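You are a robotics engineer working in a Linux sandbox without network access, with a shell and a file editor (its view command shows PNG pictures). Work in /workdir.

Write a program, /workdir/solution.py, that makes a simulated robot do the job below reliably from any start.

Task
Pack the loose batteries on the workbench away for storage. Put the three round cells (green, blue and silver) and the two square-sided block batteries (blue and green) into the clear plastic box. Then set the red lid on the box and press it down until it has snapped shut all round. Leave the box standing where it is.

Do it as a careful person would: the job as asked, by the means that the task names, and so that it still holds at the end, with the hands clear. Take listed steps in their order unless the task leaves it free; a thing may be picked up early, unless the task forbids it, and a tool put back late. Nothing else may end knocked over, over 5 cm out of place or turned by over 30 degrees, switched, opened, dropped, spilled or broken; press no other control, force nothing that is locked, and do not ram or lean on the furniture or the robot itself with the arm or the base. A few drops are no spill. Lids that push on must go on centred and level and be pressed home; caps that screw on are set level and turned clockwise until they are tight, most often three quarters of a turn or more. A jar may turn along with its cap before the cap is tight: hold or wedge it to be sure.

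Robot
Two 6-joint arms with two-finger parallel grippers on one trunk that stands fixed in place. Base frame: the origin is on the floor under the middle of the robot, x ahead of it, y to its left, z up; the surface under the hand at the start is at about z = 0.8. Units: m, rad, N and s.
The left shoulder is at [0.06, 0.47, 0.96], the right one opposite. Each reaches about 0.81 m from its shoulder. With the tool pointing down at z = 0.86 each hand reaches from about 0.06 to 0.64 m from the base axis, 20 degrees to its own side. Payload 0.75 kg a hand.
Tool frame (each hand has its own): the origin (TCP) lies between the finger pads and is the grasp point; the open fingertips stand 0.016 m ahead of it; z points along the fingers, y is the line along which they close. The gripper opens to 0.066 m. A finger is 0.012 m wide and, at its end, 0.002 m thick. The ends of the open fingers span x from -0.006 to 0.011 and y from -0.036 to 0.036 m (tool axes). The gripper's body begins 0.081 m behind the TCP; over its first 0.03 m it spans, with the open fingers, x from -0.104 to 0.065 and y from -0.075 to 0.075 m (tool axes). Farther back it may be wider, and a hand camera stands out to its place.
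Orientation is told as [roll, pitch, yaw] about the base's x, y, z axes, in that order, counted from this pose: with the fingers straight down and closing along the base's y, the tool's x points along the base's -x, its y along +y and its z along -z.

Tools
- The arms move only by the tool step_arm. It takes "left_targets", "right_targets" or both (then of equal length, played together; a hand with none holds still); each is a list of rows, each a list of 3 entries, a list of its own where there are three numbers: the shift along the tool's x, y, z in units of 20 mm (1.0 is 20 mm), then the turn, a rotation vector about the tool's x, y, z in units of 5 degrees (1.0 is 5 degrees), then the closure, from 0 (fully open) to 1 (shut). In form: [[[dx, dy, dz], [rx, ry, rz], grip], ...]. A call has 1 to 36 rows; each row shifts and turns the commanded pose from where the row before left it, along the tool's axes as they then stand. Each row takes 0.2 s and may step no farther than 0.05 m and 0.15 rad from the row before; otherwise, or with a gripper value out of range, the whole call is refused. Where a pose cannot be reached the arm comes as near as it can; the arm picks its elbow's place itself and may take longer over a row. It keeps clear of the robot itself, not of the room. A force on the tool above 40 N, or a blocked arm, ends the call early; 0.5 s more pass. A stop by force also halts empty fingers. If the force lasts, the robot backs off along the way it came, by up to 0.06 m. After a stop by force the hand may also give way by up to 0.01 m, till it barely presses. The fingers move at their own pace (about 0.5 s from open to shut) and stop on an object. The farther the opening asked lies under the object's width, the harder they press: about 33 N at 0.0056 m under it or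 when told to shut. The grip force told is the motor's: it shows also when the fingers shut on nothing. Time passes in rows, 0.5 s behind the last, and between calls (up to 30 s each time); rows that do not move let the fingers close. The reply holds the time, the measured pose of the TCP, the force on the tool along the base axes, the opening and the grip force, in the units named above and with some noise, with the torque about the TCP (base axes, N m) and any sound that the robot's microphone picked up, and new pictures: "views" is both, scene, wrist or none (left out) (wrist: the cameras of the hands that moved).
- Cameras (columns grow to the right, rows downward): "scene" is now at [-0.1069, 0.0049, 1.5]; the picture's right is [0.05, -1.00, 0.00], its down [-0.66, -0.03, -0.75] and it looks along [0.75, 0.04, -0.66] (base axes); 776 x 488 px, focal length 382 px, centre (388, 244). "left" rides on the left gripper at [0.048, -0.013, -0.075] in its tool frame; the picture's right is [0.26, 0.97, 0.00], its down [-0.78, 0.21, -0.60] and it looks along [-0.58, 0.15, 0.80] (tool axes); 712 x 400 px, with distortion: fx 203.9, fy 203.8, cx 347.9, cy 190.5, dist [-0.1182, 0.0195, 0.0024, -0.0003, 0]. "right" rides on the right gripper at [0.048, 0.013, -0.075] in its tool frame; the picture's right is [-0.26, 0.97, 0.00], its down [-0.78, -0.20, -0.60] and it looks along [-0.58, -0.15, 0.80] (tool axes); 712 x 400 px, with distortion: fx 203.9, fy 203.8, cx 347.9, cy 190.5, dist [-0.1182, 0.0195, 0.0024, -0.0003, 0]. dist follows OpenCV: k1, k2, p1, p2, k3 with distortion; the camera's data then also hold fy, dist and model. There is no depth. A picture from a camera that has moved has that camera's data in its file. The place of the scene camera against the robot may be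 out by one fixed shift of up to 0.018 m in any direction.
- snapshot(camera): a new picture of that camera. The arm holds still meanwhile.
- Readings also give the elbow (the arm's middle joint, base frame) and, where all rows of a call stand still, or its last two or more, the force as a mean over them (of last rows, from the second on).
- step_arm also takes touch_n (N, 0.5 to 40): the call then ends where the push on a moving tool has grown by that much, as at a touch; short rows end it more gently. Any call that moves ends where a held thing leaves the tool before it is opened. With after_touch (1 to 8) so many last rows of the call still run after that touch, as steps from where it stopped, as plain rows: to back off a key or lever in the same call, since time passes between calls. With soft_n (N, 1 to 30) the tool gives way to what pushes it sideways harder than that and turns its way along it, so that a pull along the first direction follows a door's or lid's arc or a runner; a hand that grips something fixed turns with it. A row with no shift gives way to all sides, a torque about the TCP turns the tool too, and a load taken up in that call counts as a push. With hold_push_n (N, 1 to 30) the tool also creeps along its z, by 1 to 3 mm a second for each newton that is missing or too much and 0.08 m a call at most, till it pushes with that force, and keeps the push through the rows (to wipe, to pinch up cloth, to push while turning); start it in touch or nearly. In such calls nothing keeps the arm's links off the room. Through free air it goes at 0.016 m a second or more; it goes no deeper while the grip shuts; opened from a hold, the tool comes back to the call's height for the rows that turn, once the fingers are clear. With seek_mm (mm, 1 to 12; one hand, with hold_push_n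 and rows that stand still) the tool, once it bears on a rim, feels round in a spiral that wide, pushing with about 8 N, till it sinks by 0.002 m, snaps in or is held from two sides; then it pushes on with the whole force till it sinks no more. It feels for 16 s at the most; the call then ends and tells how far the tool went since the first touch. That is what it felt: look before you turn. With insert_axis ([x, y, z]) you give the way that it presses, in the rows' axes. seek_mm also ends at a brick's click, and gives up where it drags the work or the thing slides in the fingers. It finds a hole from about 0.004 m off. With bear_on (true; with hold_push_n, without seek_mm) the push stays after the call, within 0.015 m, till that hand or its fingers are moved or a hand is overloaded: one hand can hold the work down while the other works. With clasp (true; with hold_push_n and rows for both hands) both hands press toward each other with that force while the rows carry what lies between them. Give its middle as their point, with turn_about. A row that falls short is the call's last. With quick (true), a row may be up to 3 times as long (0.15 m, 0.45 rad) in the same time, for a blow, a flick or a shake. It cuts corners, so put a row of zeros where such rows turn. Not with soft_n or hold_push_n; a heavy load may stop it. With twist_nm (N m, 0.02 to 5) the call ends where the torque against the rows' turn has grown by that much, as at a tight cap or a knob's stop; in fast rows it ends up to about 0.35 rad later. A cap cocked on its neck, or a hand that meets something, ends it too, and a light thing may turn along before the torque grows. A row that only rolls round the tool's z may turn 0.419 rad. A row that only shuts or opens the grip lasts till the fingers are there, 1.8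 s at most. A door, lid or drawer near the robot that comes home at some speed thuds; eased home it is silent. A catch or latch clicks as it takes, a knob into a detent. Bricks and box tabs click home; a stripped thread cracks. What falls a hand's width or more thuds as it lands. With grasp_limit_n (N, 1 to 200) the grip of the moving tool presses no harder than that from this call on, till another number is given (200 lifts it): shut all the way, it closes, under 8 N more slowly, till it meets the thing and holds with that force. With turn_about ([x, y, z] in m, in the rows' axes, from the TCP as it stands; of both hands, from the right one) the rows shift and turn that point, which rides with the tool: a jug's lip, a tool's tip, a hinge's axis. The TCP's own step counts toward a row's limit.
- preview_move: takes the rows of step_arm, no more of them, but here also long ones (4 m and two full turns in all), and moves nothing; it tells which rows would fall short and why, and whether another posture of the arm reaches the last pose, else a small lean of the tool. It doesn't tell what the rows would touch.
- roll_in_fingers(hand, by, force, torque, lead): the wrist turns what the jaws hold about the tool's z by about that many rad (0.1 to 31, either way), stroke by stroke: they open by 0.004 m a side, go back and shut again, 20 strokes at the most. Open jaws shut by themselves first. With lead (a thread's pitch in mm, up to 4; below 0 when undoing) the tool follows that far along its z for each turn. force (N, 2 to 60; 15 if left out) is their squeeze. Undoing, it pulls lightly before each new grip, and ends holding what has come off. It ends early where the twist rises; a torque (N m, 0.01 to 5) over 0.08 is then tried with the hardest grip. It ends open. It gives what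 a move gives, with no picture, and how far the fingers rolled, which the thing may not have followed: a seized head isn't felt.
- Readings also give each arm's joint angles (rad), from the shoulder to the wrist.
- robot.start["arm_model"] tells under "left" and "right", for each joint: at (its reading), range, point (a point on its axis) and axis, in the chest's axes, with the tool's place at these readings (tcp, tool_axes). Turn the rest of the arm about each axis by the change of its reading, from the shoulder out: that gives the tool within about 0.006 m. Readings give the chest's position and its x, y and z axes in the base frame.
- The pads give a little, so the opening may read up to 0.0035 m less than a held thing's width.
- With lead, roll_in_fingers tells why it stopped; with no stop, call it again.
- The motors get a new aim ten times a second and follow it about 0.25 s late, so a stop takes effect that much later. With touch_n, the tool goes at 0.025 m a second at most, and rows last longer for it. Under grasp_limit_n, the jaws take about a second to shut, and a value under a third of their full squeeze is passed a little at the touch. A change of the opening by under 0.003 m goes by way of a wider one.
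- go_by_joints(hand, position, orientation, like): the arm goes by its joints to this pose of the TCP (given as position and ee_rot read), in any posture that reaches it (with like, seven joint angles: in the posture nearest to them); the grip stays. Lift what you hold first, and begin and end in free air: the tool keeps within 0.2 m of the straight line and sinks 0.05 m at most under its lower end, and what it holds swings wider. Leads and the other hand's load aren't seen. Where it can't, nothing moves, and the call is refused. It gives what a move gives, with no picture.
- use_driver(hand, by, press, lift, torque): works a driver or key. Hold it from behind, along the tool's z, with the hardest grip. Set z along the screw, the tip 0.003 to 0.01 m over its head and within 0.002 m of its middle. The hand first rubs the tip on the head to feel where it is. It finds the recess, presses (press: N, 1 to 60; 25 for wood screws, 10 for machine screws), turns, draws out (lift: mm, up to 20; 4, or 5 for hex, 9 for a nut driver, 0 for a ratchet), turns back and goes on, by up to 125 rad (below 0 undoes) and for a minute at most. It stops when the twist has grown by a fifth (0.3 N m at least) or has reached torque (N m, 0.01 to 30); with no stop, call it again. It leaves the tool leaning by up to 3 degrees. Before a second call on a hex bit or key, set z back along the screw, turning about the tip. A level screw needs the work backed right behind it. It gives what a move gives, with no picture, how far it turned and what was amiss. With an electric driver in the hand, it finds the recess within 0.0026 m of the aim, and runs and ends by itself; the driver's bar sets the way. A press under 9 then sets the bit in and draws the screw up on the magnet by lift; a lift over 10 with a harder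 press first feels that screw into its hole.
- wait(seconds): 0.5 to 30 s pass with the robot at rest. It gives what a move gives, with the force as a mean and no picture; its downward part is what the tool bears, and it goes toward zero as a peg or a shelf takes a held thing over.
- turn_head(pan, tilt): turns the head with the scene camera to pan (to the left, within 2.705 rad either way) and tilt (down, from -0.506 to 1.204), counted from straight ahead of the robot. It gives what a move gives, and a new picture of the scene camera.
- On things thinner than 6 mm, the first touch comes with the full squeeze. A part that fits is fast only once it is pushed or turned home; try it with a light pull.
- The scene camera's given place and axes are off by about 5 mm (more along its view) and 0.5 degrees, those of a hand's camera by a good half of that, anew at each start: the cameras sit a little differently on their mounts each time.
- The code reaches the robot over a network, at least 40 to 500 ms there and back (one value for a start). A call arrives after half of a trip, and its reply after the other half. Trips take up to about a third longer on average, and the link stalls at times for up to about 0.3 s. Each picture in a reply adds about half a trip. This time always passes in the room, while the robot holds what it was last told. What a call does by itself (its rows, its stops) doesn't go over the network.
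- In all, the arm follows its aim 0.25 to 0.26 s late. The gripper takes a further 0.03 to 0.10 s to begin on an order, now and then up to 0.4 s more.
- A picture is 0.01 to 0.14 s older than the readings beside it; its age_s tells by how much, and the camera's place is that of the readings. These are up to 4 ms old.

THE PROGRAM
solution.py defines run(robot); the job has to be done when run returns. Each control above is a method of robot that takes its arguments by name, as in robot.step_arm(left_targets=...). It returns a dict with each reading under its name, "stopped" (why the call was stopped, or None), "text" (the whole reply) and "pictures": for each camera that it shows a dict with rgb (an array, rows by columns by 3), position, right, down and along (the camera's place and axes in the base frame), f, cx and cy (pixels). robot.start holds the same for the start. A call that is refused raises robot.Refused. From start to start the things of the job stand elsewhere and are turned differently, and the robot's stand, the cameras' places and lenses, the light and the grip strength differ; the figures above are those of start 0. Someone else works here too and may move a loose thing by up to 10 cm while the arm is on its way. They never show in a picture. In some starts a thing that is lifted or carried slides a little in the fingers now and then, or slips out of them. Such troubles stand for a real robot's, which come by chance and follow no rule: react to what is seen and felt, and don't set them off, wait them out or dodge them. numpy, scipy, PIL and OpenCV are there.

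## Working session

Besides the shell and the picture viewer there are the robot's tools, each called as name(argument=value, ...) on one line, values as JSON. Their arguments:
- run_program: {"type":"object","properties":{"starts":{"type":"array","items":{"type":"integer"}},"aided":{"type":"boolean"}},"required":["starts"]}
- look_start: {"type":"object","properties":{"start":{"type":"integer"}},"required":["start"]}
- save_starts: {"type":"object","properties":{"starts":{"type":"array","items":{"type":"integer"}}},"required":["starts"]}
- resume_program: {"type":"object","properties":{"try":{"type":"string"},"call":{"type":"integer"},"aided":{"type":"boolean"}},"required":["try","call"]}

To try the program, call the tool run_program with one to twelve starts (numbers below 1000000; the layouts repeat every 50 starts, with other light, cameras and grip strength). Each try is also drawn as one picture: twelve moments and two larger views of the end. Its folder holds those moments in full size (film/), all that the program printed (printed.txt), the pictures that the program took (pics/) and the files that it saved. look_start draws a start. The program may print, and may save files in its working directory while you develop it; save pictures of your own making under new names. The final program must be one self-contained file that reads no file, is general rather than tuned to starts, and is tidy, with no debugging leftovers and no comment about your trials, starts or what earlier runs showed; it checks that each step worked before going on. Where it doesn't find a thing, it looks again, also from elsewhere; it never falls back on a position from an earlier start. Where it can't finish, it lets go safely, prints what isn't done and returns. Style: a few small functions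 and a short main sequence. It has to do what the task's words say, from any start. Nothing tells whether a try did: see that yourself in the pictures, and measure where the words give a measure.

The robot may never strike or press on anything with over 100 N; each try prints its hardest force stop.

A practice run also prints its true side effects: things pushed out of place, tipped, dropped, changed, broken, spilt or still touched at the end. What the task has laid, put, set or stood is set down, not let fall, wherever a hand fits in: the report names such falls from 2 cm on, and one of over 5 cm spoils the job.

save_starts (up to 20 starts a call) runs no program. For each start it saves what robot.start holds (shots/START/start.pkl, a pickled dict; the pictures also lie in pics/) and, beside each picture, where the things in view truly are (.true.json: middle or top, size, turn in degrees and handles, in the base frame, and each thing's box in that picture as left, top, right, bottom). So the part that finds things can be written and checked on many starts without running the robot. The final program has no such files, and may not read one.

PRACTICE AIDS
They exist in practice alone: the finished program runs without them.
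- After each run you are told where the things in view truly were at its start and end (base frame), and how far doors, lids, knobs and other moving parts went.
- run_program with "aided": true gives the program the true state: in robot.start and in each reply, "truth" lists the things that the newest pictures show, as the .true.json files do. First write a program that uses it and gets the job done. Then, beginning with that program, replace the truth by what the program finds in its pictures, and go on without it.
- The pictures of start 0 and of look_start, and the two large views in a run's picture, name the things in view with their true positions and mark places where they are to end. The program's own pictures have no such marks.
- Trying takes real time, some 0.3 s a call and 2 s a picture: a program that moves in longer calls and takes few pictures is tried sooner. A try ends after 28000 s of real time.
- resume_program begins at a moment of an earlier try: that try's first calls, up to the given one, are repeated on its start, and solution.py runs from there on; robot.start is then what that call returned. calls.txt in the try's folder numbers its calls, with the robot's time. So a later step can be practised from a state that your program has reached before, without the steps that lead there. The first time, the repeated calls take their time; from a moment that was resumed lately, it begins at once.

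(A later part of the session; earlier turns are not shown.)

View /workdir/v082a.png

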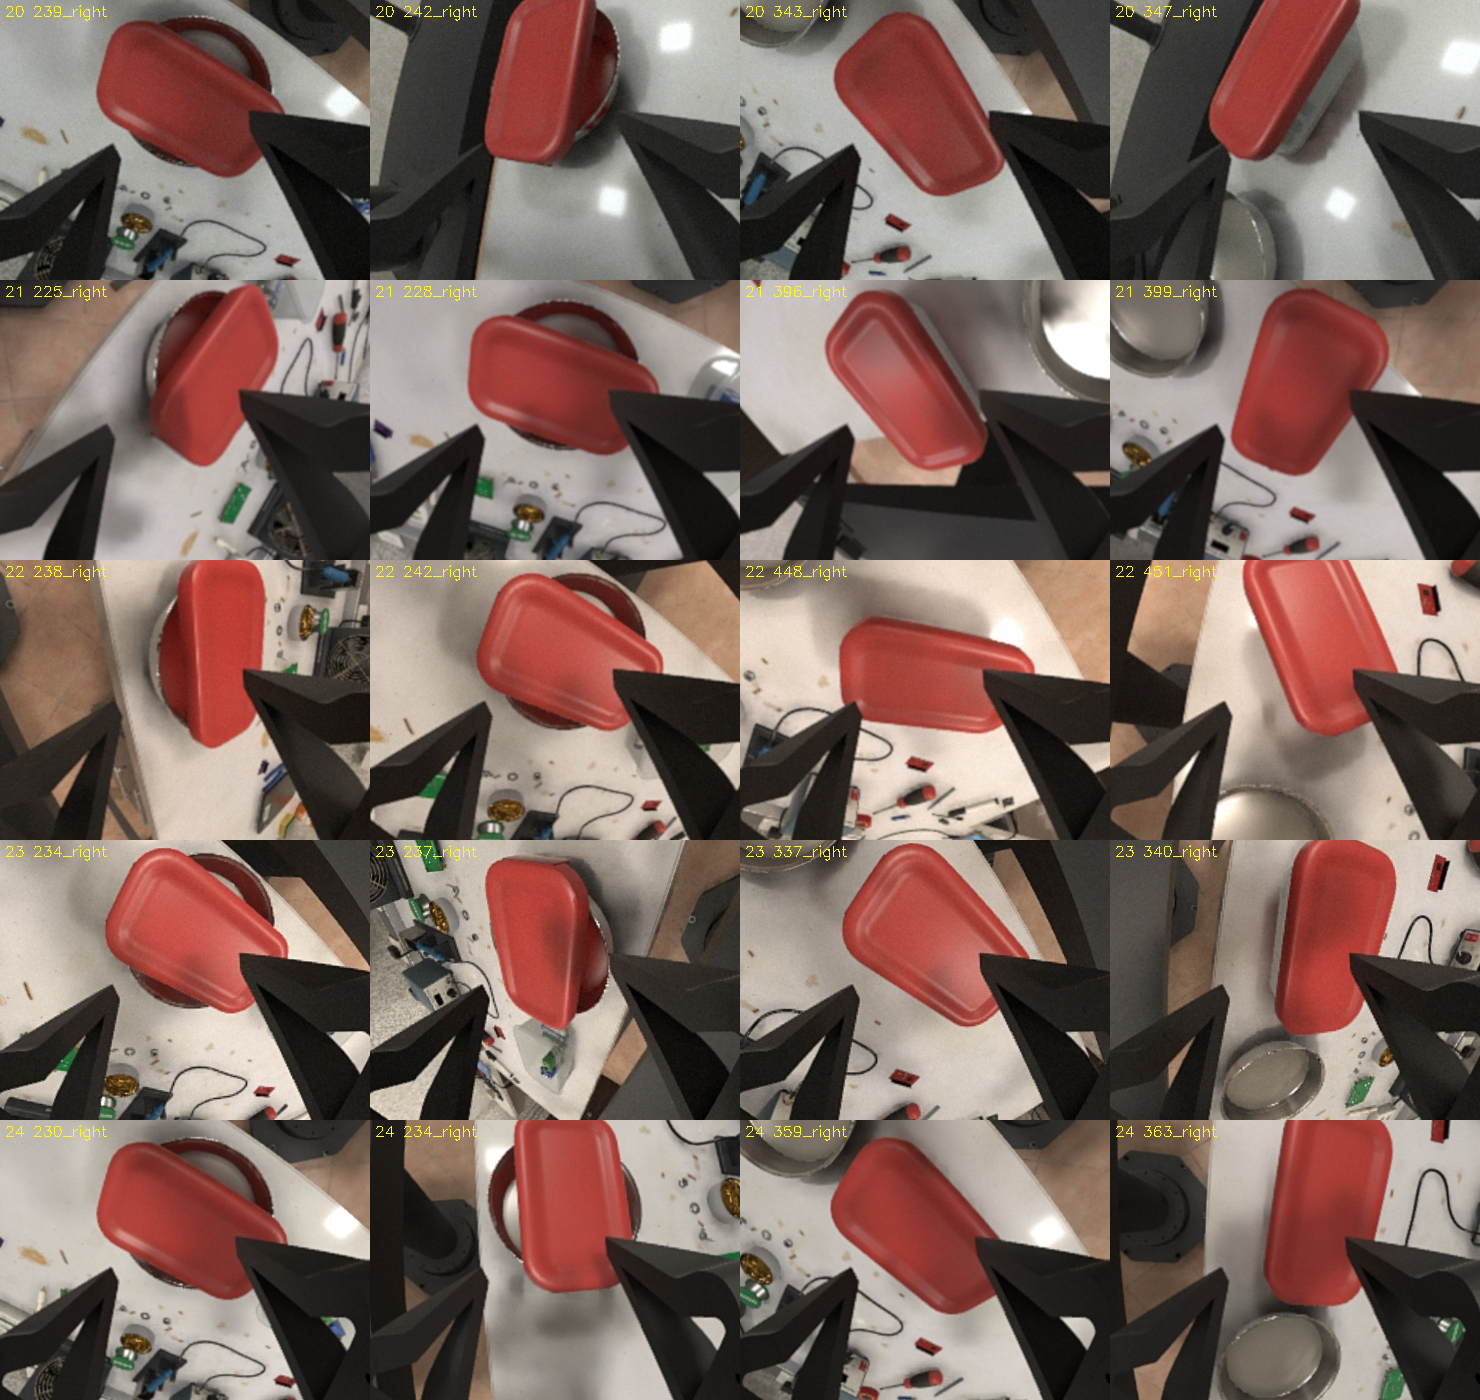

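View /workdir/v082b.png

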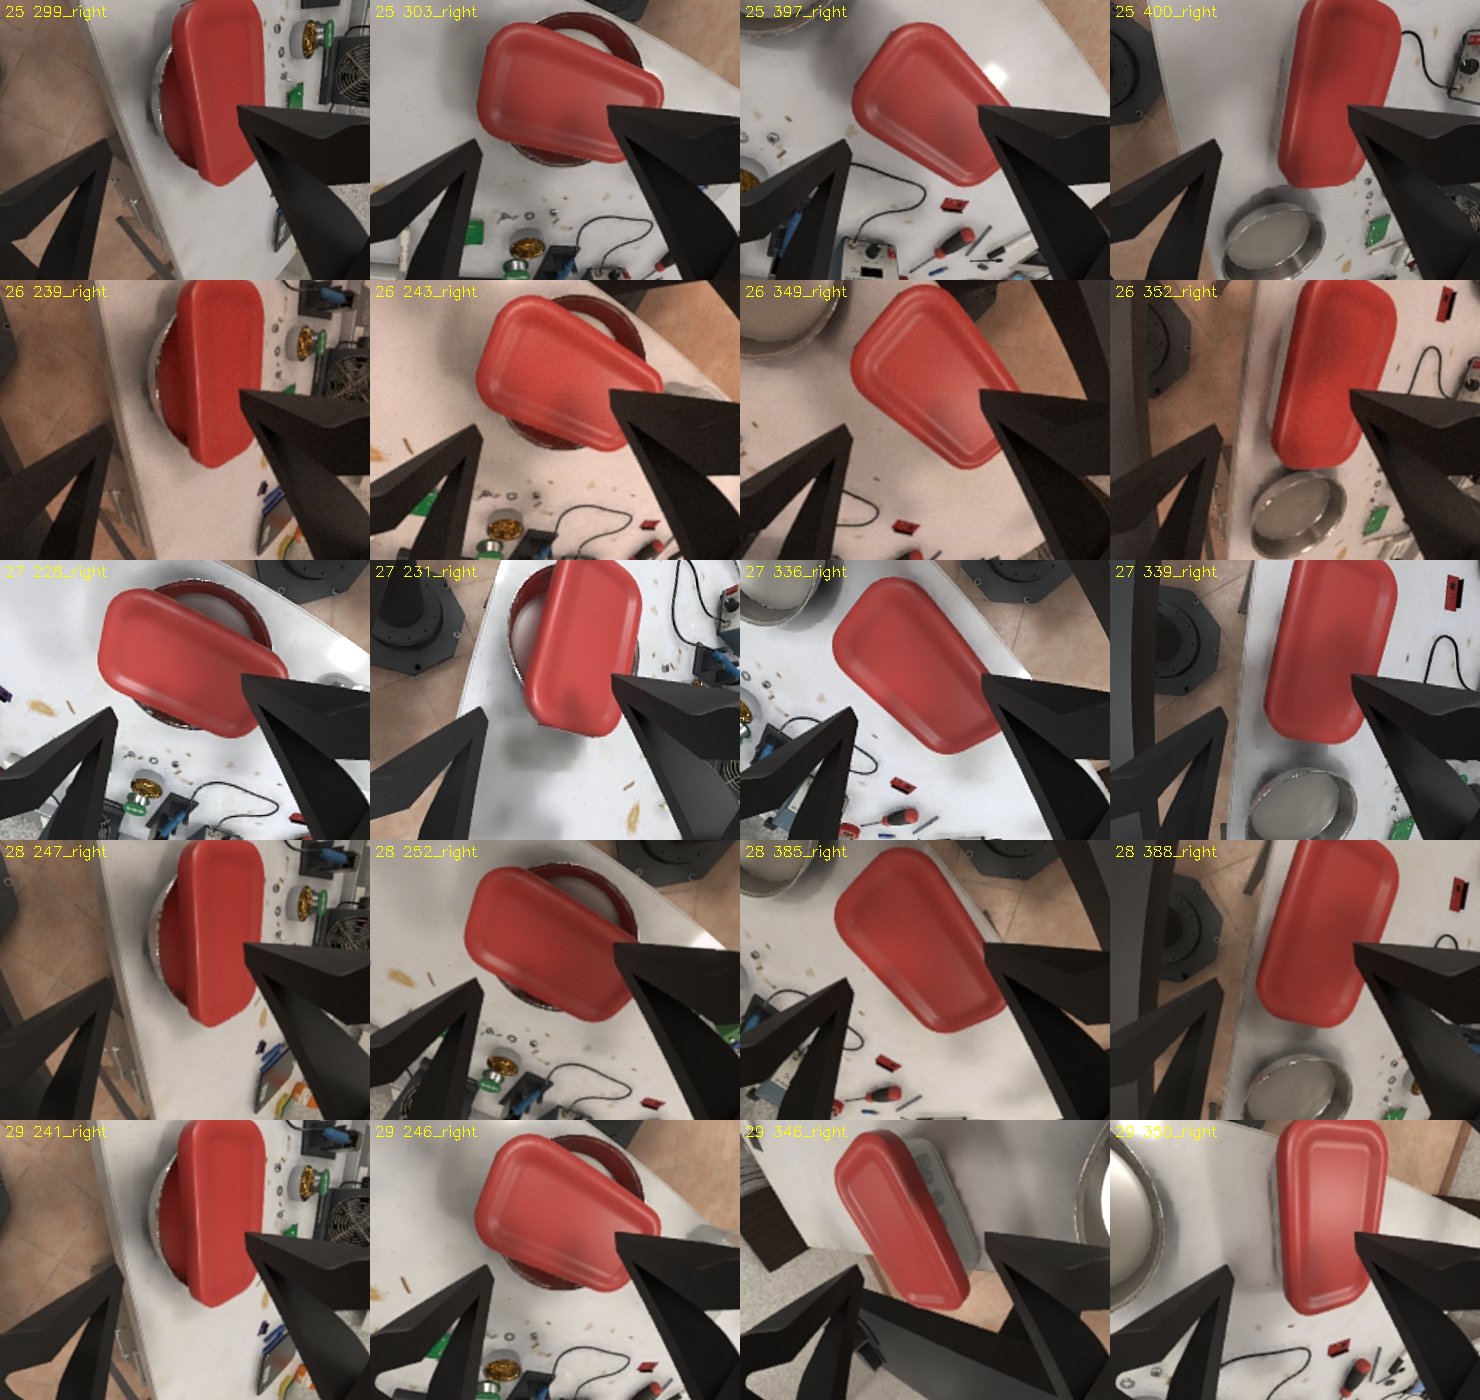

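```bash
cd /workdir && cat > verify_montage.py <<'EOF'
import sys, glob, os, json, numpy as np, cv2
batch=sys.argv[1]; out=sys.argv[2]; starts=sys.argv[3:]
rows=[]
def redc(im):
    b,g,r=[im[...,k].astype(int) for k in range(3)]
    m=((r>1.6*g)&(r>1.6*b)&(r>70)).astype(np.uint8)
    m[:,:200]=0; m[:,600:]=0
    n,l,st,c=cv2.connectedComponentsWithStats(m)
    k=1+np.argmax(st[1:,4]); return c[k]
for s in starts:
    d=f'runs/{batch}_start{s}/pics'
    fs=sorted(glob.glob(d+'/*.png'))
    names=[os.path.basename(f) for f in fs]
    cams=[n.split('_')[1][:-4] for n in names]
    idx=[i for i in range(len(cams)-2) if cams[i]=='scene' and cams[i+1]=='scene' and cams[i-1]!='scene' and cams[i-2]!='scene' and int(names[i][:3])>170]
    i=idx[0]
    j=max(k for k in range(i) if cams[k]=='scene')   # scene picture of the last contents check
    last=cv2.imread(fs[-1]); cx,cy=redc(last); cx=int(cx); cy=int(cy)
    ims=[]
    im=cv2.imread(fs[j-1])[20:300,170:540]; cv2.putText(im,f'{s} {names[j-1][:-4]}',(4,16),0,0.5,(0,255,255),1); ims.append(im)
    for f,h,w in ((fs[i],35,46),(fs[-1],35,46),(fs[-1],105,139)):
        im=cv2.imread(f)[cy+8-h:cy+8+h,cx-w:cx+w]
        im=cv2.resize(im,(370,280),interpolation=cv2.INTER_CUBIC)
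        cv2.putText(im,f'{s} {os.path.basename(f)[:-4]}',(4,16),0,0.5,(0,255,255),1)
        ims.append(im)
    rows.append(np.hstack(ims))
cv2.imwrite(out,np.vstack(rows))
EOF
python3 verify_montage.py 082 v082c.png 20 21 22 23 24; python3 verify_montage.py 082 v082d.png 25 26 27 28 29
```

```text
(no output)
```

View /workdir/v082c.png

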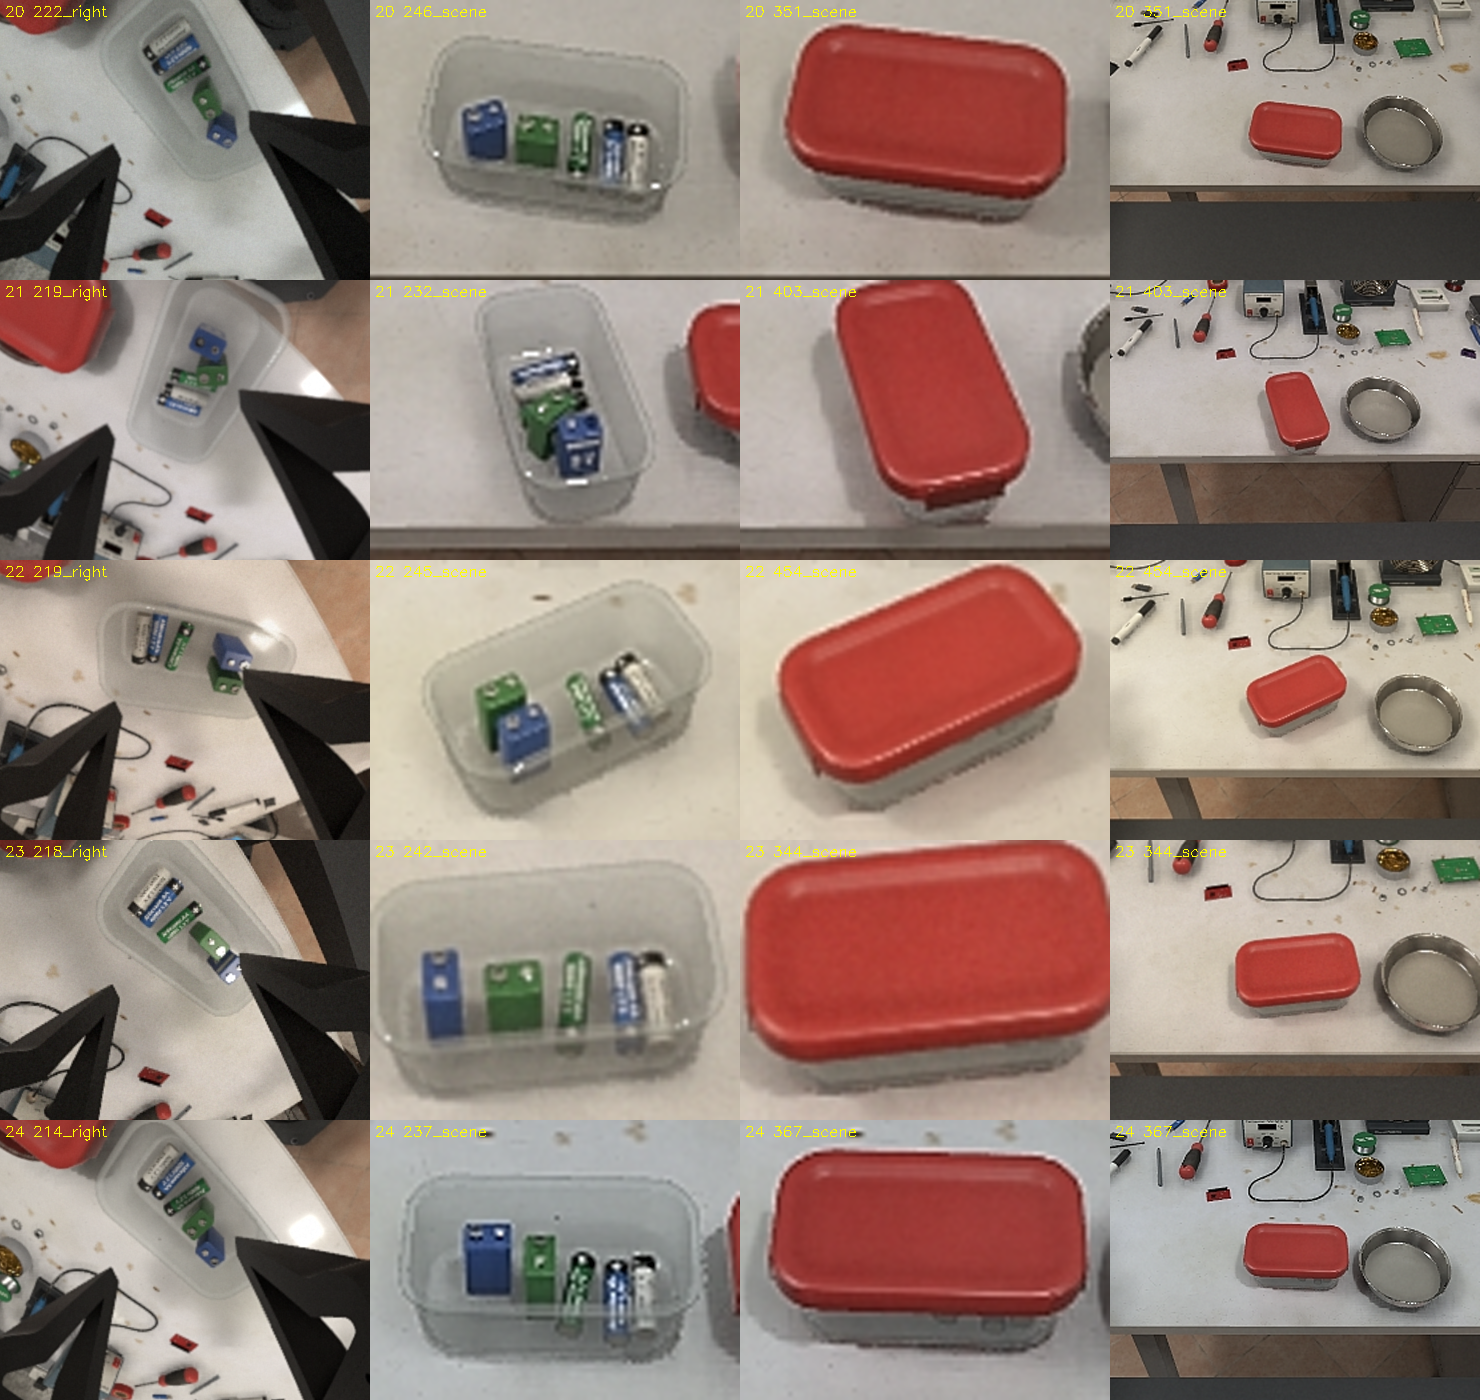

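View /workdir/v082d.png

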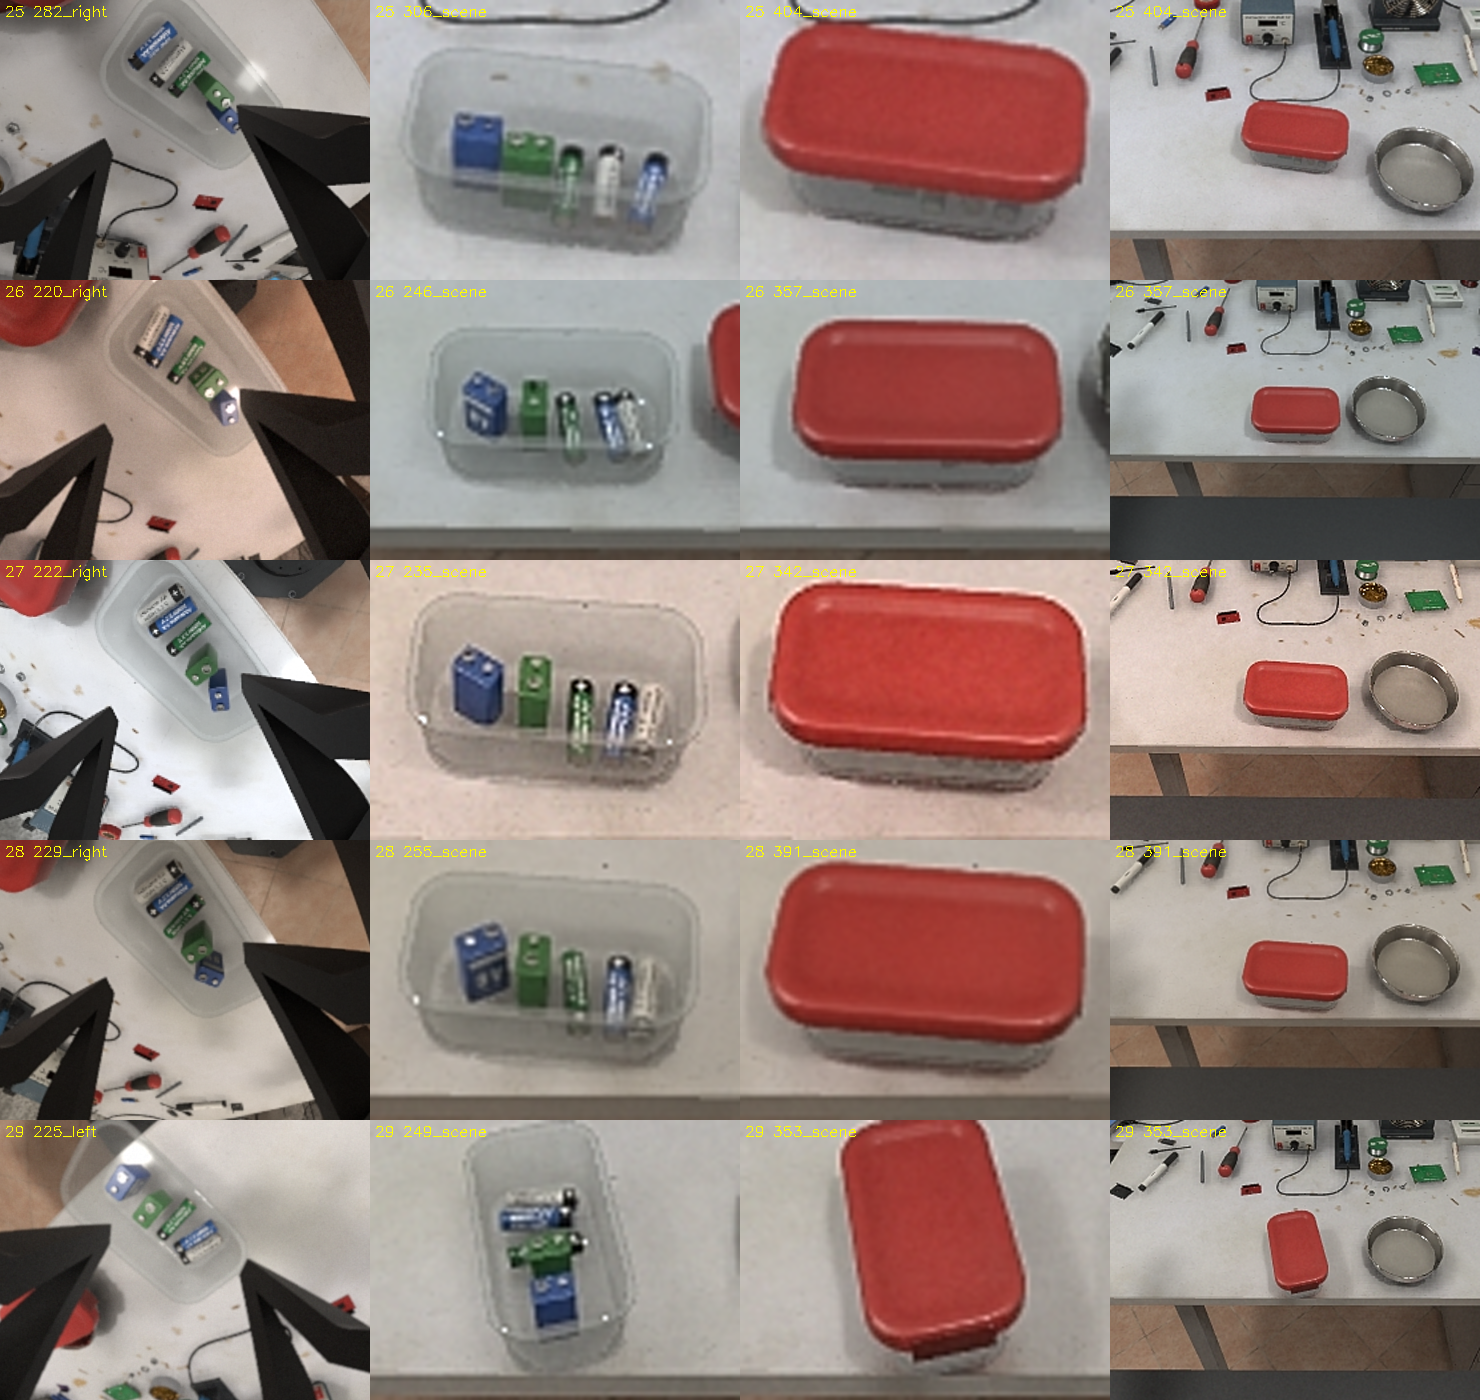

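run_program(starts=[30,31,32,33,34,35,36,37,38,39])

```text
start 30: the program ran to its end; ended at 921 s after 372 calls; force stops 0; side effects: none; picture: runs/083_start30/film.png
truly, at the start (base frame, m): green rechargeable cell middle [0.45, 0.1, 0.807], turned 0.0 degrees; clear spares box middle [0.389, -0.029, 0.83], turned -2.0 degrees; blue rechargeable cell middle [0.39, 0.1, 0.807], turned 0.0 degrees; silver rechargeable cell middle [0.33, 0.1, 0.807], turned 0.0 degrees; block battery middle [0.485, 0.081, 0.824], turned -21.0 degrees; block battery middle [0.43, -0.128, 0.824], turned 145.0 degrees; lid middle [0.36, -0.24, 0.85], turned -90.0 degrees; steel parts dish middle [0.36, -0.24, 0.821], turned -90.0 degrees; red spare board middle [0.55, 0.095, 0.804], turned -79.0 degrees; soldering iron cord middle [0.578, -0.045, 0.808]; touch stylus middle [0.631, 0.231, 0.804], turned 104.0 degrees; soldering station switch middle [0.684, 0.038, 0.827], turned to -10.0 degrees (shut -10.0, open 10.0); cross screwdriver middle [0.69, 0.155, 0.815], turned -6.0 degrees; heat dial middle [0.68, 0.0, 0.83], turned to -125.0 degrees (shut -125.0, open 125.0); marker pen middle [0.61, 0.33, 0.809], turned -20.0 degrees; black spare board middle [0.545, 0.405, 0.804], turned -116.0 degrees
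truly, at the end (base frame, m): green rechargeable cell middle [0.411, -0.028, 0.811], turned 8.0 degrees; clear spares box middle [0.398, -0.026, 0.83], turned -2.0 degrees; blue rechargeable cell middle [0.436, -0.025, 0.811], turned -2.0 degrees; silver rechargeable cell middle [0.45, -0.028, 0.811], turned -2.0 degrees; purple spare board middle [0.545, -0.505, 0.804], turned -113.0 degrees; black spare board middle [0.545, 0.405, 0.804], turned -116.0 degrees; steel parts dish middle [0.36, -0.24, 0.821], turned -89.0 degrees; pliers middle [0.631, -0.571, 0.807], turned 2.0 degrees; circuit board with a cold joint middle [0.6, -0.33, 0.806], turned -84.0 degrees; marker pen middle [0.61, 0.33, 0.809], turned -20.0 degrees; wing nut middle [0.558, -0.265, 0.807], turned -50.0 degrees; flux pen middle [0.654, -0.413, 0.807], turned -97.0 degrees; parts scale middle [0.66, -0.67, 0.809], turned -90.0 degrees; large washer middle [0.553, -0.225, 0.801], turned -10.0 degrees
truly, parts that move: soldering station switch turns from -10 (shut) to 10 (open) degrees: -10 at the start, -10 to -10 on the way, -10 at the end; heat dial turns from -125 (shut) to 125 (open) degrees: -125 at the start, -125 to -125 on the way, -125 at the end; parts scale tare button slides from 0 (shut) to 2 (open) mm: -0 at the start, -0 to -0 on the way, -0 at the end

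start 31: the program ran to its end; ended at 728 s after 311 calls; force stops 0; side effects: none; picture: runs/083_start31/film.png
truly, at the start (base frame, m): green rechargeable cell middle [0.45, 0.2, 0.807], turned 0.0 degrees; clear spares box middle [0.313, 0.057, 0.83], turned -82.0 degrees; blue rechargeable cell middle [0.39, 0.2, 0.807], turned 0.0 degrees; silver rechargeable cell middle [0.33, 0.2, 0.807], turned 0.0 degrees; block battery middle [0.458, 0.119, 0.824], turned 142.0 degrees; block battery middle [0.425, 0.049, 0.824], turned 133.0 degrees; lid middle [0.36, -0.14, 0.85], turned -90.0 degrees; steel parts dish middle [0.36, -0.14, 0.821], turned -90.0 degrees; soldering iron cord middle [0.578, 0.055, 0.808]; brass wool tip cleaner middle [0.61, -0.115, 0.814], turned -90.0 degrees; red spare board middle [0.55, 0.195, 0.804], turned -79.0 degrees; circuit board with a cold joint middle [0.6, -0.23, 0.806], turned -84.0 degrees; soldering iron middle [0.7, -0.035, 0.838], turned 90.0 degrees
truly, at the end (base frame, m): clear spares box middle [0.313, 0.048, 0.83], turned -82.0 degrees; black spare board middle [0.545, 0.505, 0.804], turned -116.0 degrees; purple spare board middle [0.545, -0.405, 0.804], turned -113.0 degrees; pliers middle [0.631, -0.471, 0.807], turned 2.0 degrees; marker pen middle [0.61, 0.43, 0.809], turned -20.0 degrees; parts scale middle [0.66, -0.57, 0.809], turned -90.0 degrees; touch stylus middle [0.631, 0.331, 0.804], turned 104.0 degrees
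truly, parts that move: heat dial turns from -125 (shut) to 125 (open) degrees: -125 at the start, -125 to -125 on the way, -125 at the end; soldering station switch turns from -10 (shut) to 10 (open) degrees: -10 at the start, -10 to -10 on the way, -10 at the end; parts scale tare button slides from 0 (shut) to 2 (open) mm: -0 at the start, -0 to -0 on the way, -0 at the end; charger spring contact slides from 0 (shut) to 4 (open) mm: -0 at the start, -0 to -0 on the way, -0 at the end

start 32: the program ran to its end; ended at 902 s after 349 calls; force stops 0; side effects: none; picture: runs/083_start32/film.png
truly, at the start (base frame, m): green rechargeable cell middle [0.45, 0.15, 0.807], turned 0.0 degrees; clear spares box middle [0.328, -0.001, 0.83], turned -91.0 degrees; blue rechargeable cell middle [0.39, 0.15, 0.807], turned 0.0 degrees; silver rechargeable cell middle [0.33, 0.15, 0.807], turned 0.0 degrees; block battery middle [0.515, 0.157, 0.824], turned 19.0 degrees; block battery middle [0.508, -0.028, 0.824], turned -164.0 degrees; lid middle [0.36, -0.19, 0.85], turned -90.0 degrees; steel parts dish middle [0.36, -0.19, 0.821], turned -90.0 degrees; red spare board middle [0.55, 0.145, 0.804], turned -79.0 degrees; soldering iron cord middle [0.578, 0.005, 0.808]; touch stylus middle [0.631, 0.281, 0.804], turned 104.0 degrees; marker pen middle [0.61, 0.38, 0.809], turned -20.0 degrees; cross screwdriver middle [0.69, 0.205, 0.815], turned -6.0 degrees
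truly, at the end (base frame, m): clear spares box middle [0.328, -0.003, 0.83], turned -91.0 degrees; black spare board middle [0.545, 0.455, 0.804], turned -116.0 degrees; purple spare board middle [0.545, -0.455, 0.804], turned -113.0 degrees; pliers middle [0.631, -0.521, 0.807], turned 2.0 degrees; marker pen middle [0.61, 0.38, 0.809], turned -20.0 degrees; steel parts dish middle [0.36, -0.19, 0.821], turned -89.0 degrees; parts scale middle [0.66, -0.62, 0.809], turned -90.0 degrees; circuit board with a cold joint middle [0.6, -0.28, 0.806], turned -84.0 degrees; flux pen middle [0.654, -0.363, 0.807], turned -97.0 degrees
truly, parts that move: parts scale tare button slides from 0 (shut) to 2 (open) mm: -0 at the start, -0 to -0 on the way, -0 at the end; heat dial turns from -125 (shut) to 125 (open) degrees: -125 at the start, -125 to -125 on the way, -125 at the end; soldering station switch turns from -10 (shut) to 10 (open) degrees: -10 at the start, -10 to -10 on the way, -10 at the end; fume fan switch turns from -10 (shut) to 10 (open) degrees: -10 at the start, -10 to -10 on the way, -10 at the end
pack: the fingers missed the silver cell

start 33: the program ran to its end; ended at 735 s after 314 calls; force stops 0; side effects: none; picture: runs/083_start33/film.png
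truly, at the start (base frame, m): green rechargeable cell middle [0.5, 0.15, 0.807], turned 0.0 degrees; clear spares box middle [0.417, 0.007, 0.83], turned 79.0 degrees; blue rechargeable cell middle [0.44, 0.15, 0.807], turned 0.0 degrees; silver rechargeable cell middle [0.38, 0.15, 0.807], turned 0.0 degrees; block battery middle [0.47, 0.129, 0.824], turned 81.0 degrees; block battery middle [0.511, -0.089, 0.824], turned 110.0 degrees; lid middle [0.41, -0.19, 0.85], turned -90.0 degrees; steel parts dish middle [0.41, -0.19, 0.821], turned -90.0 degrees; soldering iron cord middle [0.628, 0.005, 0.808]; brass wool tip cleaner middle [0.66, -0.165, 0.814], turned -90.0 degrees; circuit board with a cold joint middle [0.65, -0.28, 0.806], turned -84.0 degrees; red spare board middle [0.6, 0.145, 0.804], turned -79.0 degrees; soldering iron middle [0.75, -0.085, 0.838], turned 90.0 degrees
truly, at the end (base frame, m): clear spares box middle [0.417, -0.001, 0.83], turned 79.0 degrees; purple spare board middle [0.595, -0.455, 0.804], turned -113.0 degrees; black spare board middle [0.595, 0.455, 0.804], turned -116.0 degrees; steel parts dish middle [0.41, -0.19, 0.821], turned -91.0 degrees; pliers middle [0.681, -0.521, 0.807], turned 2.0 degrees; marker pen middle [0.66, 0.38, 0.809], turned -20.0 degrees
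truly, parts that move: heat dial turns from -125 (shut) to 125 (open) degrees: -125 at the start, -125 to -125 on the way, -125 at the end; soldering station switch turns from -10 (shut) to 10 (open) degrees: -10 at the start, -10 to -10 on the way, -10 at the end; parts scale tare button slides from 0 (shut) to 2 (open) mm: -0 at the start, -0 to -0 on the way, -0 at the end

start 34: the program ran to its end; ended at 846 s after 348 calls; force stops 0; side effects: none; picture: runs/083_start34/film.png
truly, at the start (base frame, m): green rechargeable cell middle [0.5, 0.15, 0.807], turned 0.0 degrees; clear spares box middle [0.388, 0.048, 0.83], turned -10.0 degrees; blue rechargeable cell middle [0.44, 0.15, 0.807], turned 0.0 degrees; silver rechargeable cell middle [0.38, 0.15, 0.807], turned 0.0 degrees; block battery middle [0.521, -0.024, 0.824], turned 68.0 degrees; block battery middle [0.474, -0.048, 0.824], turned -36.0 degrees; lid middle [0.41, -0.19, 0.85], turned -90.0 degrees; steel parts dish middle [0.41, -0.19, 0.821], turned -90.0 degrees; red spare board middle [0.6, 0.145, 0.804], turned -79.0 degrees; soldering iron cord middle [0.628, 0.005, 0.808]
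truly, at the end (base frame, m): green rechargeable cell middle [0.407, 0.036, 0.811], turned -7.0 degrees; clear spares box middle [0.397, 0.035, 0.83], turned -8.0 degrees; blue rechargeable cell middle [0.433, 0.029, 0.811], turned 170.0 degrees; silver rechargeable cell middle [0.447, 0.027, 0.811], turned -10.0 degrees; block battery middle [0.364, 0.044, 0.828], turned 83.0 degrees; purple spare board middle [0.595, -0.455, 0.804], turned -113.0 degrees; black spare board middle [0.595, 0.455, 0.804], turned -116.0 degrees; steel parts dish middle [0.411, -0.189, 0.821], turned -90.0 degrees; pliers middle [0.681, -0.522, 0.807], turned 2.0 degrees; marker pen middle [0.66, 0.38, 0.809], turned -20.0 degrees
truly, parts that move: parts scale tare button slides from 0 (shut) to 2 (open) mm: -0 at the start, -0 to -0 on the way, -0 at the end; heat dial turns from -125 (shut) to 125 (open) degrees: -125 at the start, -125 to -125 on the way, -125 at the end; soldering station switch turns from -10 (shut) to 10 (open) degrees: -10 at the start, -10 to -10 on the way, -10 at the end

start 35: the program ran to its end; ended at 764 s after 336 calls; force stops 0; side effects: none; picture: runs/083_start35/film.png
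truly, at the start (base frame, m): green rechargeable cell middle [0.45, 0.2, 0.807], turned 0.0 degrees; clear spares box middle [0.34, 0.05, 0.83], turned -90.0 degrees; blue rechargeable cell middle [0.39, 0.2, 0.807], turned 0.0 degrees; silver rechargeable cell middle [0.33, 0.2, 0.807], turned 0.0 degrees; block battery middle [0.453, 0.065, 0.824], turned 132.0 degrees; block battery middle [0.495, -0.011, 0.824], turned 111.0 degrees; lid middle [0.36, -0.14, 0.85], turned -90.0 degrees; steel parts dish middle [0.36, -0.14, 0.821], turned -90.0 degrees; red spare board middle [0.55, 0.195, 0.804], turned -79.0 degrees; soldering iron cord middle [0.578, 0.055, 0.808]; brass wool tip cleaner middle [0.61, -0.115, 0.814], turned -90.0 degrees; touch stylus middle [0.631, 0.331, 0.804], turned 104.0 degrees; cross screwdriver middle [0.69, 0.255, 0.815], turned -6.0 degrees; soldering station switch middle [0.684, 0.138, 0.827], turned to -10.0 degrees (shut -10.0, open 10.0); heat dial middle [0.68, 0.1, 0.83], turned to -125.0 degrees (shut -125.0, open 125.0); circuit board with a cold joint middle [0.6, -0.23, 0.806], turned -84.0 degrees
truly, at the end (base frame, m): clear spares box middle [0.337, 0.041, 0.83], turned -90.0 degrees; black spare board middle [0.545, 0.505, 0.804], turned -116.0 degrees; purple spare board middle [0.545, -0.405, 0.804], turned -113.0 degrees; pliers middle [0.631, -0.472, 0.807], turned 2.0 degrees; marker pen middle [0.61, 0.43, 0.809], turned -20.0 degrees; parts scale middle [0.66, -0.57, 0.809], turned -90.0 degrees; touch stylus middle [0.631, 0.331, 0.804], turned 104.0 degrees
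truly, parts that move: soldering station switch turns from -10 (shut) to 10 (open) degrees: -10 at the start, -10 to -10 on the way, -10 at the end; heat dial turns from -125 (shut) to 125 (open) degrees: -125 at the start, -125 to -125 on the way, -125 at the end; parts scale tare button slides from 0 (shut) to 2 (open) mm: -0 at the start, -0 to -0 on the way, -0 at the end; charger spring contact slides from 0 (shut) to 4 (open) mm: -0 at the start, -0 to -0 on the way, -0 at the end; fume fan switch turns from -10 (shut) to 10 (open) degrees: -10 at the start, -10 to -10 on the way, -10 at the end

start 36: the program ran to its end; ended at 737 s after 315 calls; force stops 0; side effects: none; picture: runs/083_start36/film.png
truly, at the start (base frame, m): green rechargeable cell middle [0.45, 0.15, 0.807], turned 0.0 degrees; clear spares box middle [0.34, 0.0, 0.83], turned -90.0 degrees; blue rechargeable cell middle [0.39, 0.15, 0.807], turned 0.0 degrees; silver rechargeable cell middle [0.33, 0.15, 0.807], turned 0.0 degrees; block battery middle [0.431, -0.039, 0.824], turned -12.0 degrees; block battery middle [0.545, -0.109, 0.824], turned 140.0 degrees; lid middle [0.36, -0.19, 0.85], turned -90.0 degrees; steel parts dish middle [0.36, -0.19, 0.821], turned -90.0 degrees; red spare board middle [0.55, 0.145, 0.804], turned -79.0 degrees; soldering iron cord middle [0.578, 0.005, 0.808]; brass wool tip cleaner middle [0.61, -0.165, 0.814], turned -90.0 degrees; circuit board with a cold joint middle [0.6, -0.28, 0.806], turned -84.0 degrees; soldering iron middle [0.7, -0.085, 0.838], turned 90.0 degrees; touch stylus middle [0.631, 0.281, 0.804], turned 104.0 degrees; heat dial middle [0.68, 0.05, 0.83], turned to -125.0 degrees (shut -125.0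, open 125.0); solder reel middle [0.695, -0.165, 0.813], turned -77.0 degrees
truly, at the end (base frame, m): clear spares box middle [0.341, -0.008, 0.83], turned -90.0 degrees; black spare board middle [0.545, 0.455, 0.804], turned -116.0 degrees; purple spare board middle [0.545, -0.455, 0.804], turned -113.0 degrees; pliers middle [0.631, -0.521, 0.807], turned 2.0 degrees; marker pen middle [0.61, 0.38, 0.809], turned -20.0 degrees; steel parts dish middle [0.36, -0.19, 0.821], turned -90.0 degrees; parts scale middle [0.66, -0.62, 0.809], turned -90.0 degrees; circuit board with a cold joint middle [0.6, -0.28, 0.806], turned -84.0 degrees; flux pen middle [0.654, -0.363, 0.807], turned -97.0 degrees
truly, parts that move: heat dial turns from -125 (shut) to 125 (open) degrees: -125 at the start, -125 to -125 on the way, -125 at the end; soldering station switch turns from -10 (shut) to 10 (open) degrees: -10 at the start, -10 to -10 on the way, -10 at the end; parts scale tare button slides from 0 (shut) to 2 (open) mm: -0 at the start, -0 to -0 on the way, -0 at the end; fume fan switch turns from -10 (shut) to 10 (open) degrees: -10 at the start, -10 to -10 on the way, -10 at the end

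start 37: the program ran to its end; ended at 993 s after 373 calls; force stops 0; side effects: none; picture: runs/083_start37/film.png
truly, at the start (base frame, m): green rechargeable cell middle [0.45, 0.1, 0.807], turned 0.0 degrees; clear spares box middle [0.394, -0.034, 0.83], turned -169.0 degrees; blue rechargeable cell middle [0.39, 0.1, 0.807], turned 0.0 degrees; silver rechargeable cell middle [0.33, 0.1, 0.807], turned 0.0 degrees; block battery middle [0.497, -0.13, 0.824], turned 178.0 degrees; block battery middle [0.463, -0.198, 0.824], turned 55.0 degrees; lid middle [0.36, -0.24, 0.85], turned -90.0 degrees; steel parts dish middle [0.36, -0.24, 0.821], turned -90.0 degrees; red spare board middle [0.55, 0.095, 0.804], turned -79.0 degrees; soldering iron cord middle [0.578, -0.045, 0.808]; brass wool tip cleaner middle [0.61, -0.215, 0.814], turned -90.0 degrees; circuit board with a cold joint middle [0.6, -0.33, 0.806], turned -84.0 degrees
truly, at the end (base frame, m): green rechargeable cell middle [0.409, -0.035, 0.811], turned 20.0 degrees; clear spares box middle [0.394, -0.036, 0.83], turned -171.0 degrees; blue rechargeable cell middle [0.431, -0.029, 0.811], turned 12.0 degrees; silver rechargeable cell middle [0.446, -0.026, 0.811], turned 14.0 degrees; purple spare board middle [0.545, -0.505, 0.804], turned -113.0 degrees; black spare board middle [0.545, 0.405, 0.804], turned -116.0 degrees; steel parts dish middle [0.36, -0.24, 0.821], turned -89.0 degrees; pliers middle [0.631, -0.571, 0.807], turned 2.0 degrees; circuit board with a cold joint middle [0.6, -0.33, 0.806], turned -84.0 degrees; marker pen middle [0.61, 0.33, 0.809], turned -20.0 degrees; wing nut middle [0.558, -0.265, 0.807], turned -50.0 degrees; flux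 pen middle [0.654, -0.413, 0.807], turned -97.0 degrees; parts scale middle [0.66, -0.67, 0.809], turned -90.0 degrees
truly, parts that move: parts scale tare button slides from 0 (shut) to 2 (open) mm: -0 at the start, -0 to -0 on the way, -0 at the end; heat dial turns from -125 (shut) to 125 (open) degrees: -125 at the start, -125 to -125 on the way, -125 at the end; soldering station switch turns from -10 (shut) to 10 (open) degrees: -10 at the start, -10 to -10 on the way, -10 at the end; fume fan switch turns from -10 (shut) to 10 (open) degrees: -10 at the start, -10 to -10 on the way, -10 at the end; charger spring contact slides from 0 (shut) to 4 (open) mm: -0 at the start, -0 to -0 on the way, -0 at the end

start 38: the program ran to its end; ended at 839 s after 337 calls; force stops 0; side effects: none; picture: runs/083_start38/film.png
truly, at the start (base frame, m): green rechargeable cell middle [0.4, 0.2, 0.807], turned 0.0 degrees; clear spares box middle [0.321, 0.053, 0.83], turned -94.0 degrees; blue rechargeable cell middle [0.34, 0.2, 0.807], turned 0.0 degrees; silver rechargeable cell middle [0.28, 0.2, 0.807], turned 0.0 degrees; block battery middle [0.438, 0.194, 0.824], turned -86.0 degrees; block battery middle [0.458, 0.09, 0.824], turned 114.0 degrees; lid middle [0.31, -0.14, 0.85], turned -90.0 degrees; steel parts dish middle [0.31, -0.14, 0.821], turned -90.0 degrees; soldering iron cord middle [0.528, 0.055, 0.808]; brass wool tip cleaner middle [0.56, -0.115, 0.814], turned -90.0 degrees; red spare board middle [0.5, 0.195, 0.804], turned -79.0 degrees; soldering iron middle [0.65, -0.035, 0.838], turned 90.0 degrees; circuit board with a cold joint middle [0.55, -0.23, 0.806], turned -84.0 degrees; heat dial middle [0.63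, 0.1, 0.83], turned to -125.0 degrees (shut -125.0, open 125.0); solder reel middle [0.645, -0.115, 0.813], turned -77.0 degrees; iron stand middle [0.661, -0.035, 0.827], turned -90.0 degrees
truly, at the end (base frame, m): clear spares box middle [0.322, 0.045, 0.83], turned -94.0 degrees; black spare board middle [0.495, 0.505, 0.804], turned -116.0 degrees; parts scale tare button middle [0.524, -0.625, 0.819], slid to -0.0 (shut 0.0, open 0.002); purple spare board middle [0.495, -0.405, 0.804], turned -113.0 degrees; pliers middle [0.581, -0.471, 0.807], turned 2.0 degrees; marker pen middle [0.56, 0.43, 0.809], turned -20.0 degrees; parts scale middle [0.61, -0.57, 0.809], turned -90.0 degrees; touch stylus middle [0.581, 0.331, 0.804], turned 104.0 degrees; stub aerial middle [0.647, 0.433, 0.804], turned 14.0 degrees; flux pen middle [0.604, -0.313, 0.807], turned -97.0 degrees; usb extender middle [0.681, 0.452, 0.804], turned -17.0 degrees; circuit board with a cold joint middle [0.55, -0.23, 0.806], turned -84.0 degrees
truly, parts that move: heat dial turns from -125 (shut) to 125 (open) degrees: -125 at the start, -125 to -125 on the way, -125 at the end; parts scale tare button slides from 0 (shut) to 2 (open) mm: -0 at the start, -0 to -0 on the way, -0 at the end; soldering station switch turns from -10 (shut) to 10 (open) degrees: -10 at the start, -10 to -10 on the way, -10 at the end; fume fan switch turns from -10 (shut) to 10 (open) degrees: -10 at the start, -10 to -10 on the way, -10 at the end; fan rotor turns from 0 (shut) to 360 (open) degrees: -0 at the start, -0 to -0 on the way, -0 at the end
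pack: the fingers missed the silver cell

start 39: the program ran to its end; ended at 785 s after 336 calls; force stops 0; side effects: none; picture: runs/083_start39/film.png
truly, at the start (base frame, m): green rechargeable cell middle [0.4, 0.2, 0.807], turned 0.0 degrees; clear spares box middle [0.269, 0.07, 0.83], turned 107.0 degrees; blue rechargeable cell middle [0.34, 0.2, 0.807], turned 0.0 degrees; silver rechargeable cell middle [0.28, 0.2, 0.807], turned 0.0 degrees; block battery middle [0.404, 0.142, 0.824], turned -86.0 degrees; block battery middle [0.365, -0.026, 0.824], turned 4.0 degrees; lid middle [0.31, -0.14, 0.85], turned -90.0 degrees; steel parts dish middle [0.31, -0.14, 0.821], turned -90.0 degrees; large nut middle [0.488, -0.09, 0.803], turned -90.0 degrees; large washer middle [0.503, -0.125, 0.801], turned -10.0 degrees; red spare board middle [0.5, 0.195, 0.804], turned -79.0 degrees; soldering iron cord middle [0.528, 0.055, 0.808]; wing nut middle [0.508, -0.165, 0.807], turned -50.0 degrees; brass wool tip cleaner middle [0.56, -0.115, 0.814], turned -90.0 degrees; touch stylus middle [0.581, 0.331, 0.804], turned 104.0 degrees; marker pen middle [0.56, 0.43, 0.809], turned -20.0 degrees
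truly, at the end (base frame, m): clear spares box middle [0.276, 0.064, 0.83], turned 109.0 degrees; black spare board middle [0.495, 0.505, 0.804], turned -116.0 degrees; parts scale tare button middle [0.524, -0.625, 0.819], slid to -0.0 (shut 0.0, open 0.002); purple spare board middle [0.495, -0.405, 0.804], turned -113.0 degrees; pliers middle [0.581, -0.471, 0.807], turned 2.0 degrees; marker pen middle [0.56, 0.43, 0.809], turned -20.0 degrees; parts scale middle [0.61, -0.57, 0.809], turned -90.0 degrees; touch stylus middle [0.581, 0.331, 0.804], turned 104.0 degrees; stub aerial middle [0.647, 0.433, 0.804], turned 14.0 degrees; flux pen middle [0.604, -0.313, 0.807], turned -97.0 degrees; usb extender middle [0.681, 0.451, 0.804], turned -17.0 degrees; circuit board with a cold joint middle [0.55, -0.23, 0.806], turned -84.0 degrees; red spare board middle [0.5, 0.195, 0.804], turned -79.0 degrees
truly, parts that move: parts scale tare button slides from 0 (shut) to 2 (open) mm: -0 at the start, -0 to -0 on the way, -0 at the end; soldering station switch turns from -10 (shut) to 10 (open) degrees: -10 at the start, -10 to -10 on the way, -10 at the end; heat dial turns from -125 (shut) to 125 (open) degrees: -125 at the start, -125 to -125 on the way, -125 at the end
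```

```bash
cd /workdir && python3 verify_montage.py 083 v083a.png 30 31 32 33 34; python3 verify_montage.py 083 v083b.png 35 36 37 38 39; grep . runs/083_start3*/printed.txt
```

```text
runs/083_start32/printed.txt:pack: the fingers missed the silver cell
runs/083_start38/printed.txt:pack: the fingers missed the silver cell
```

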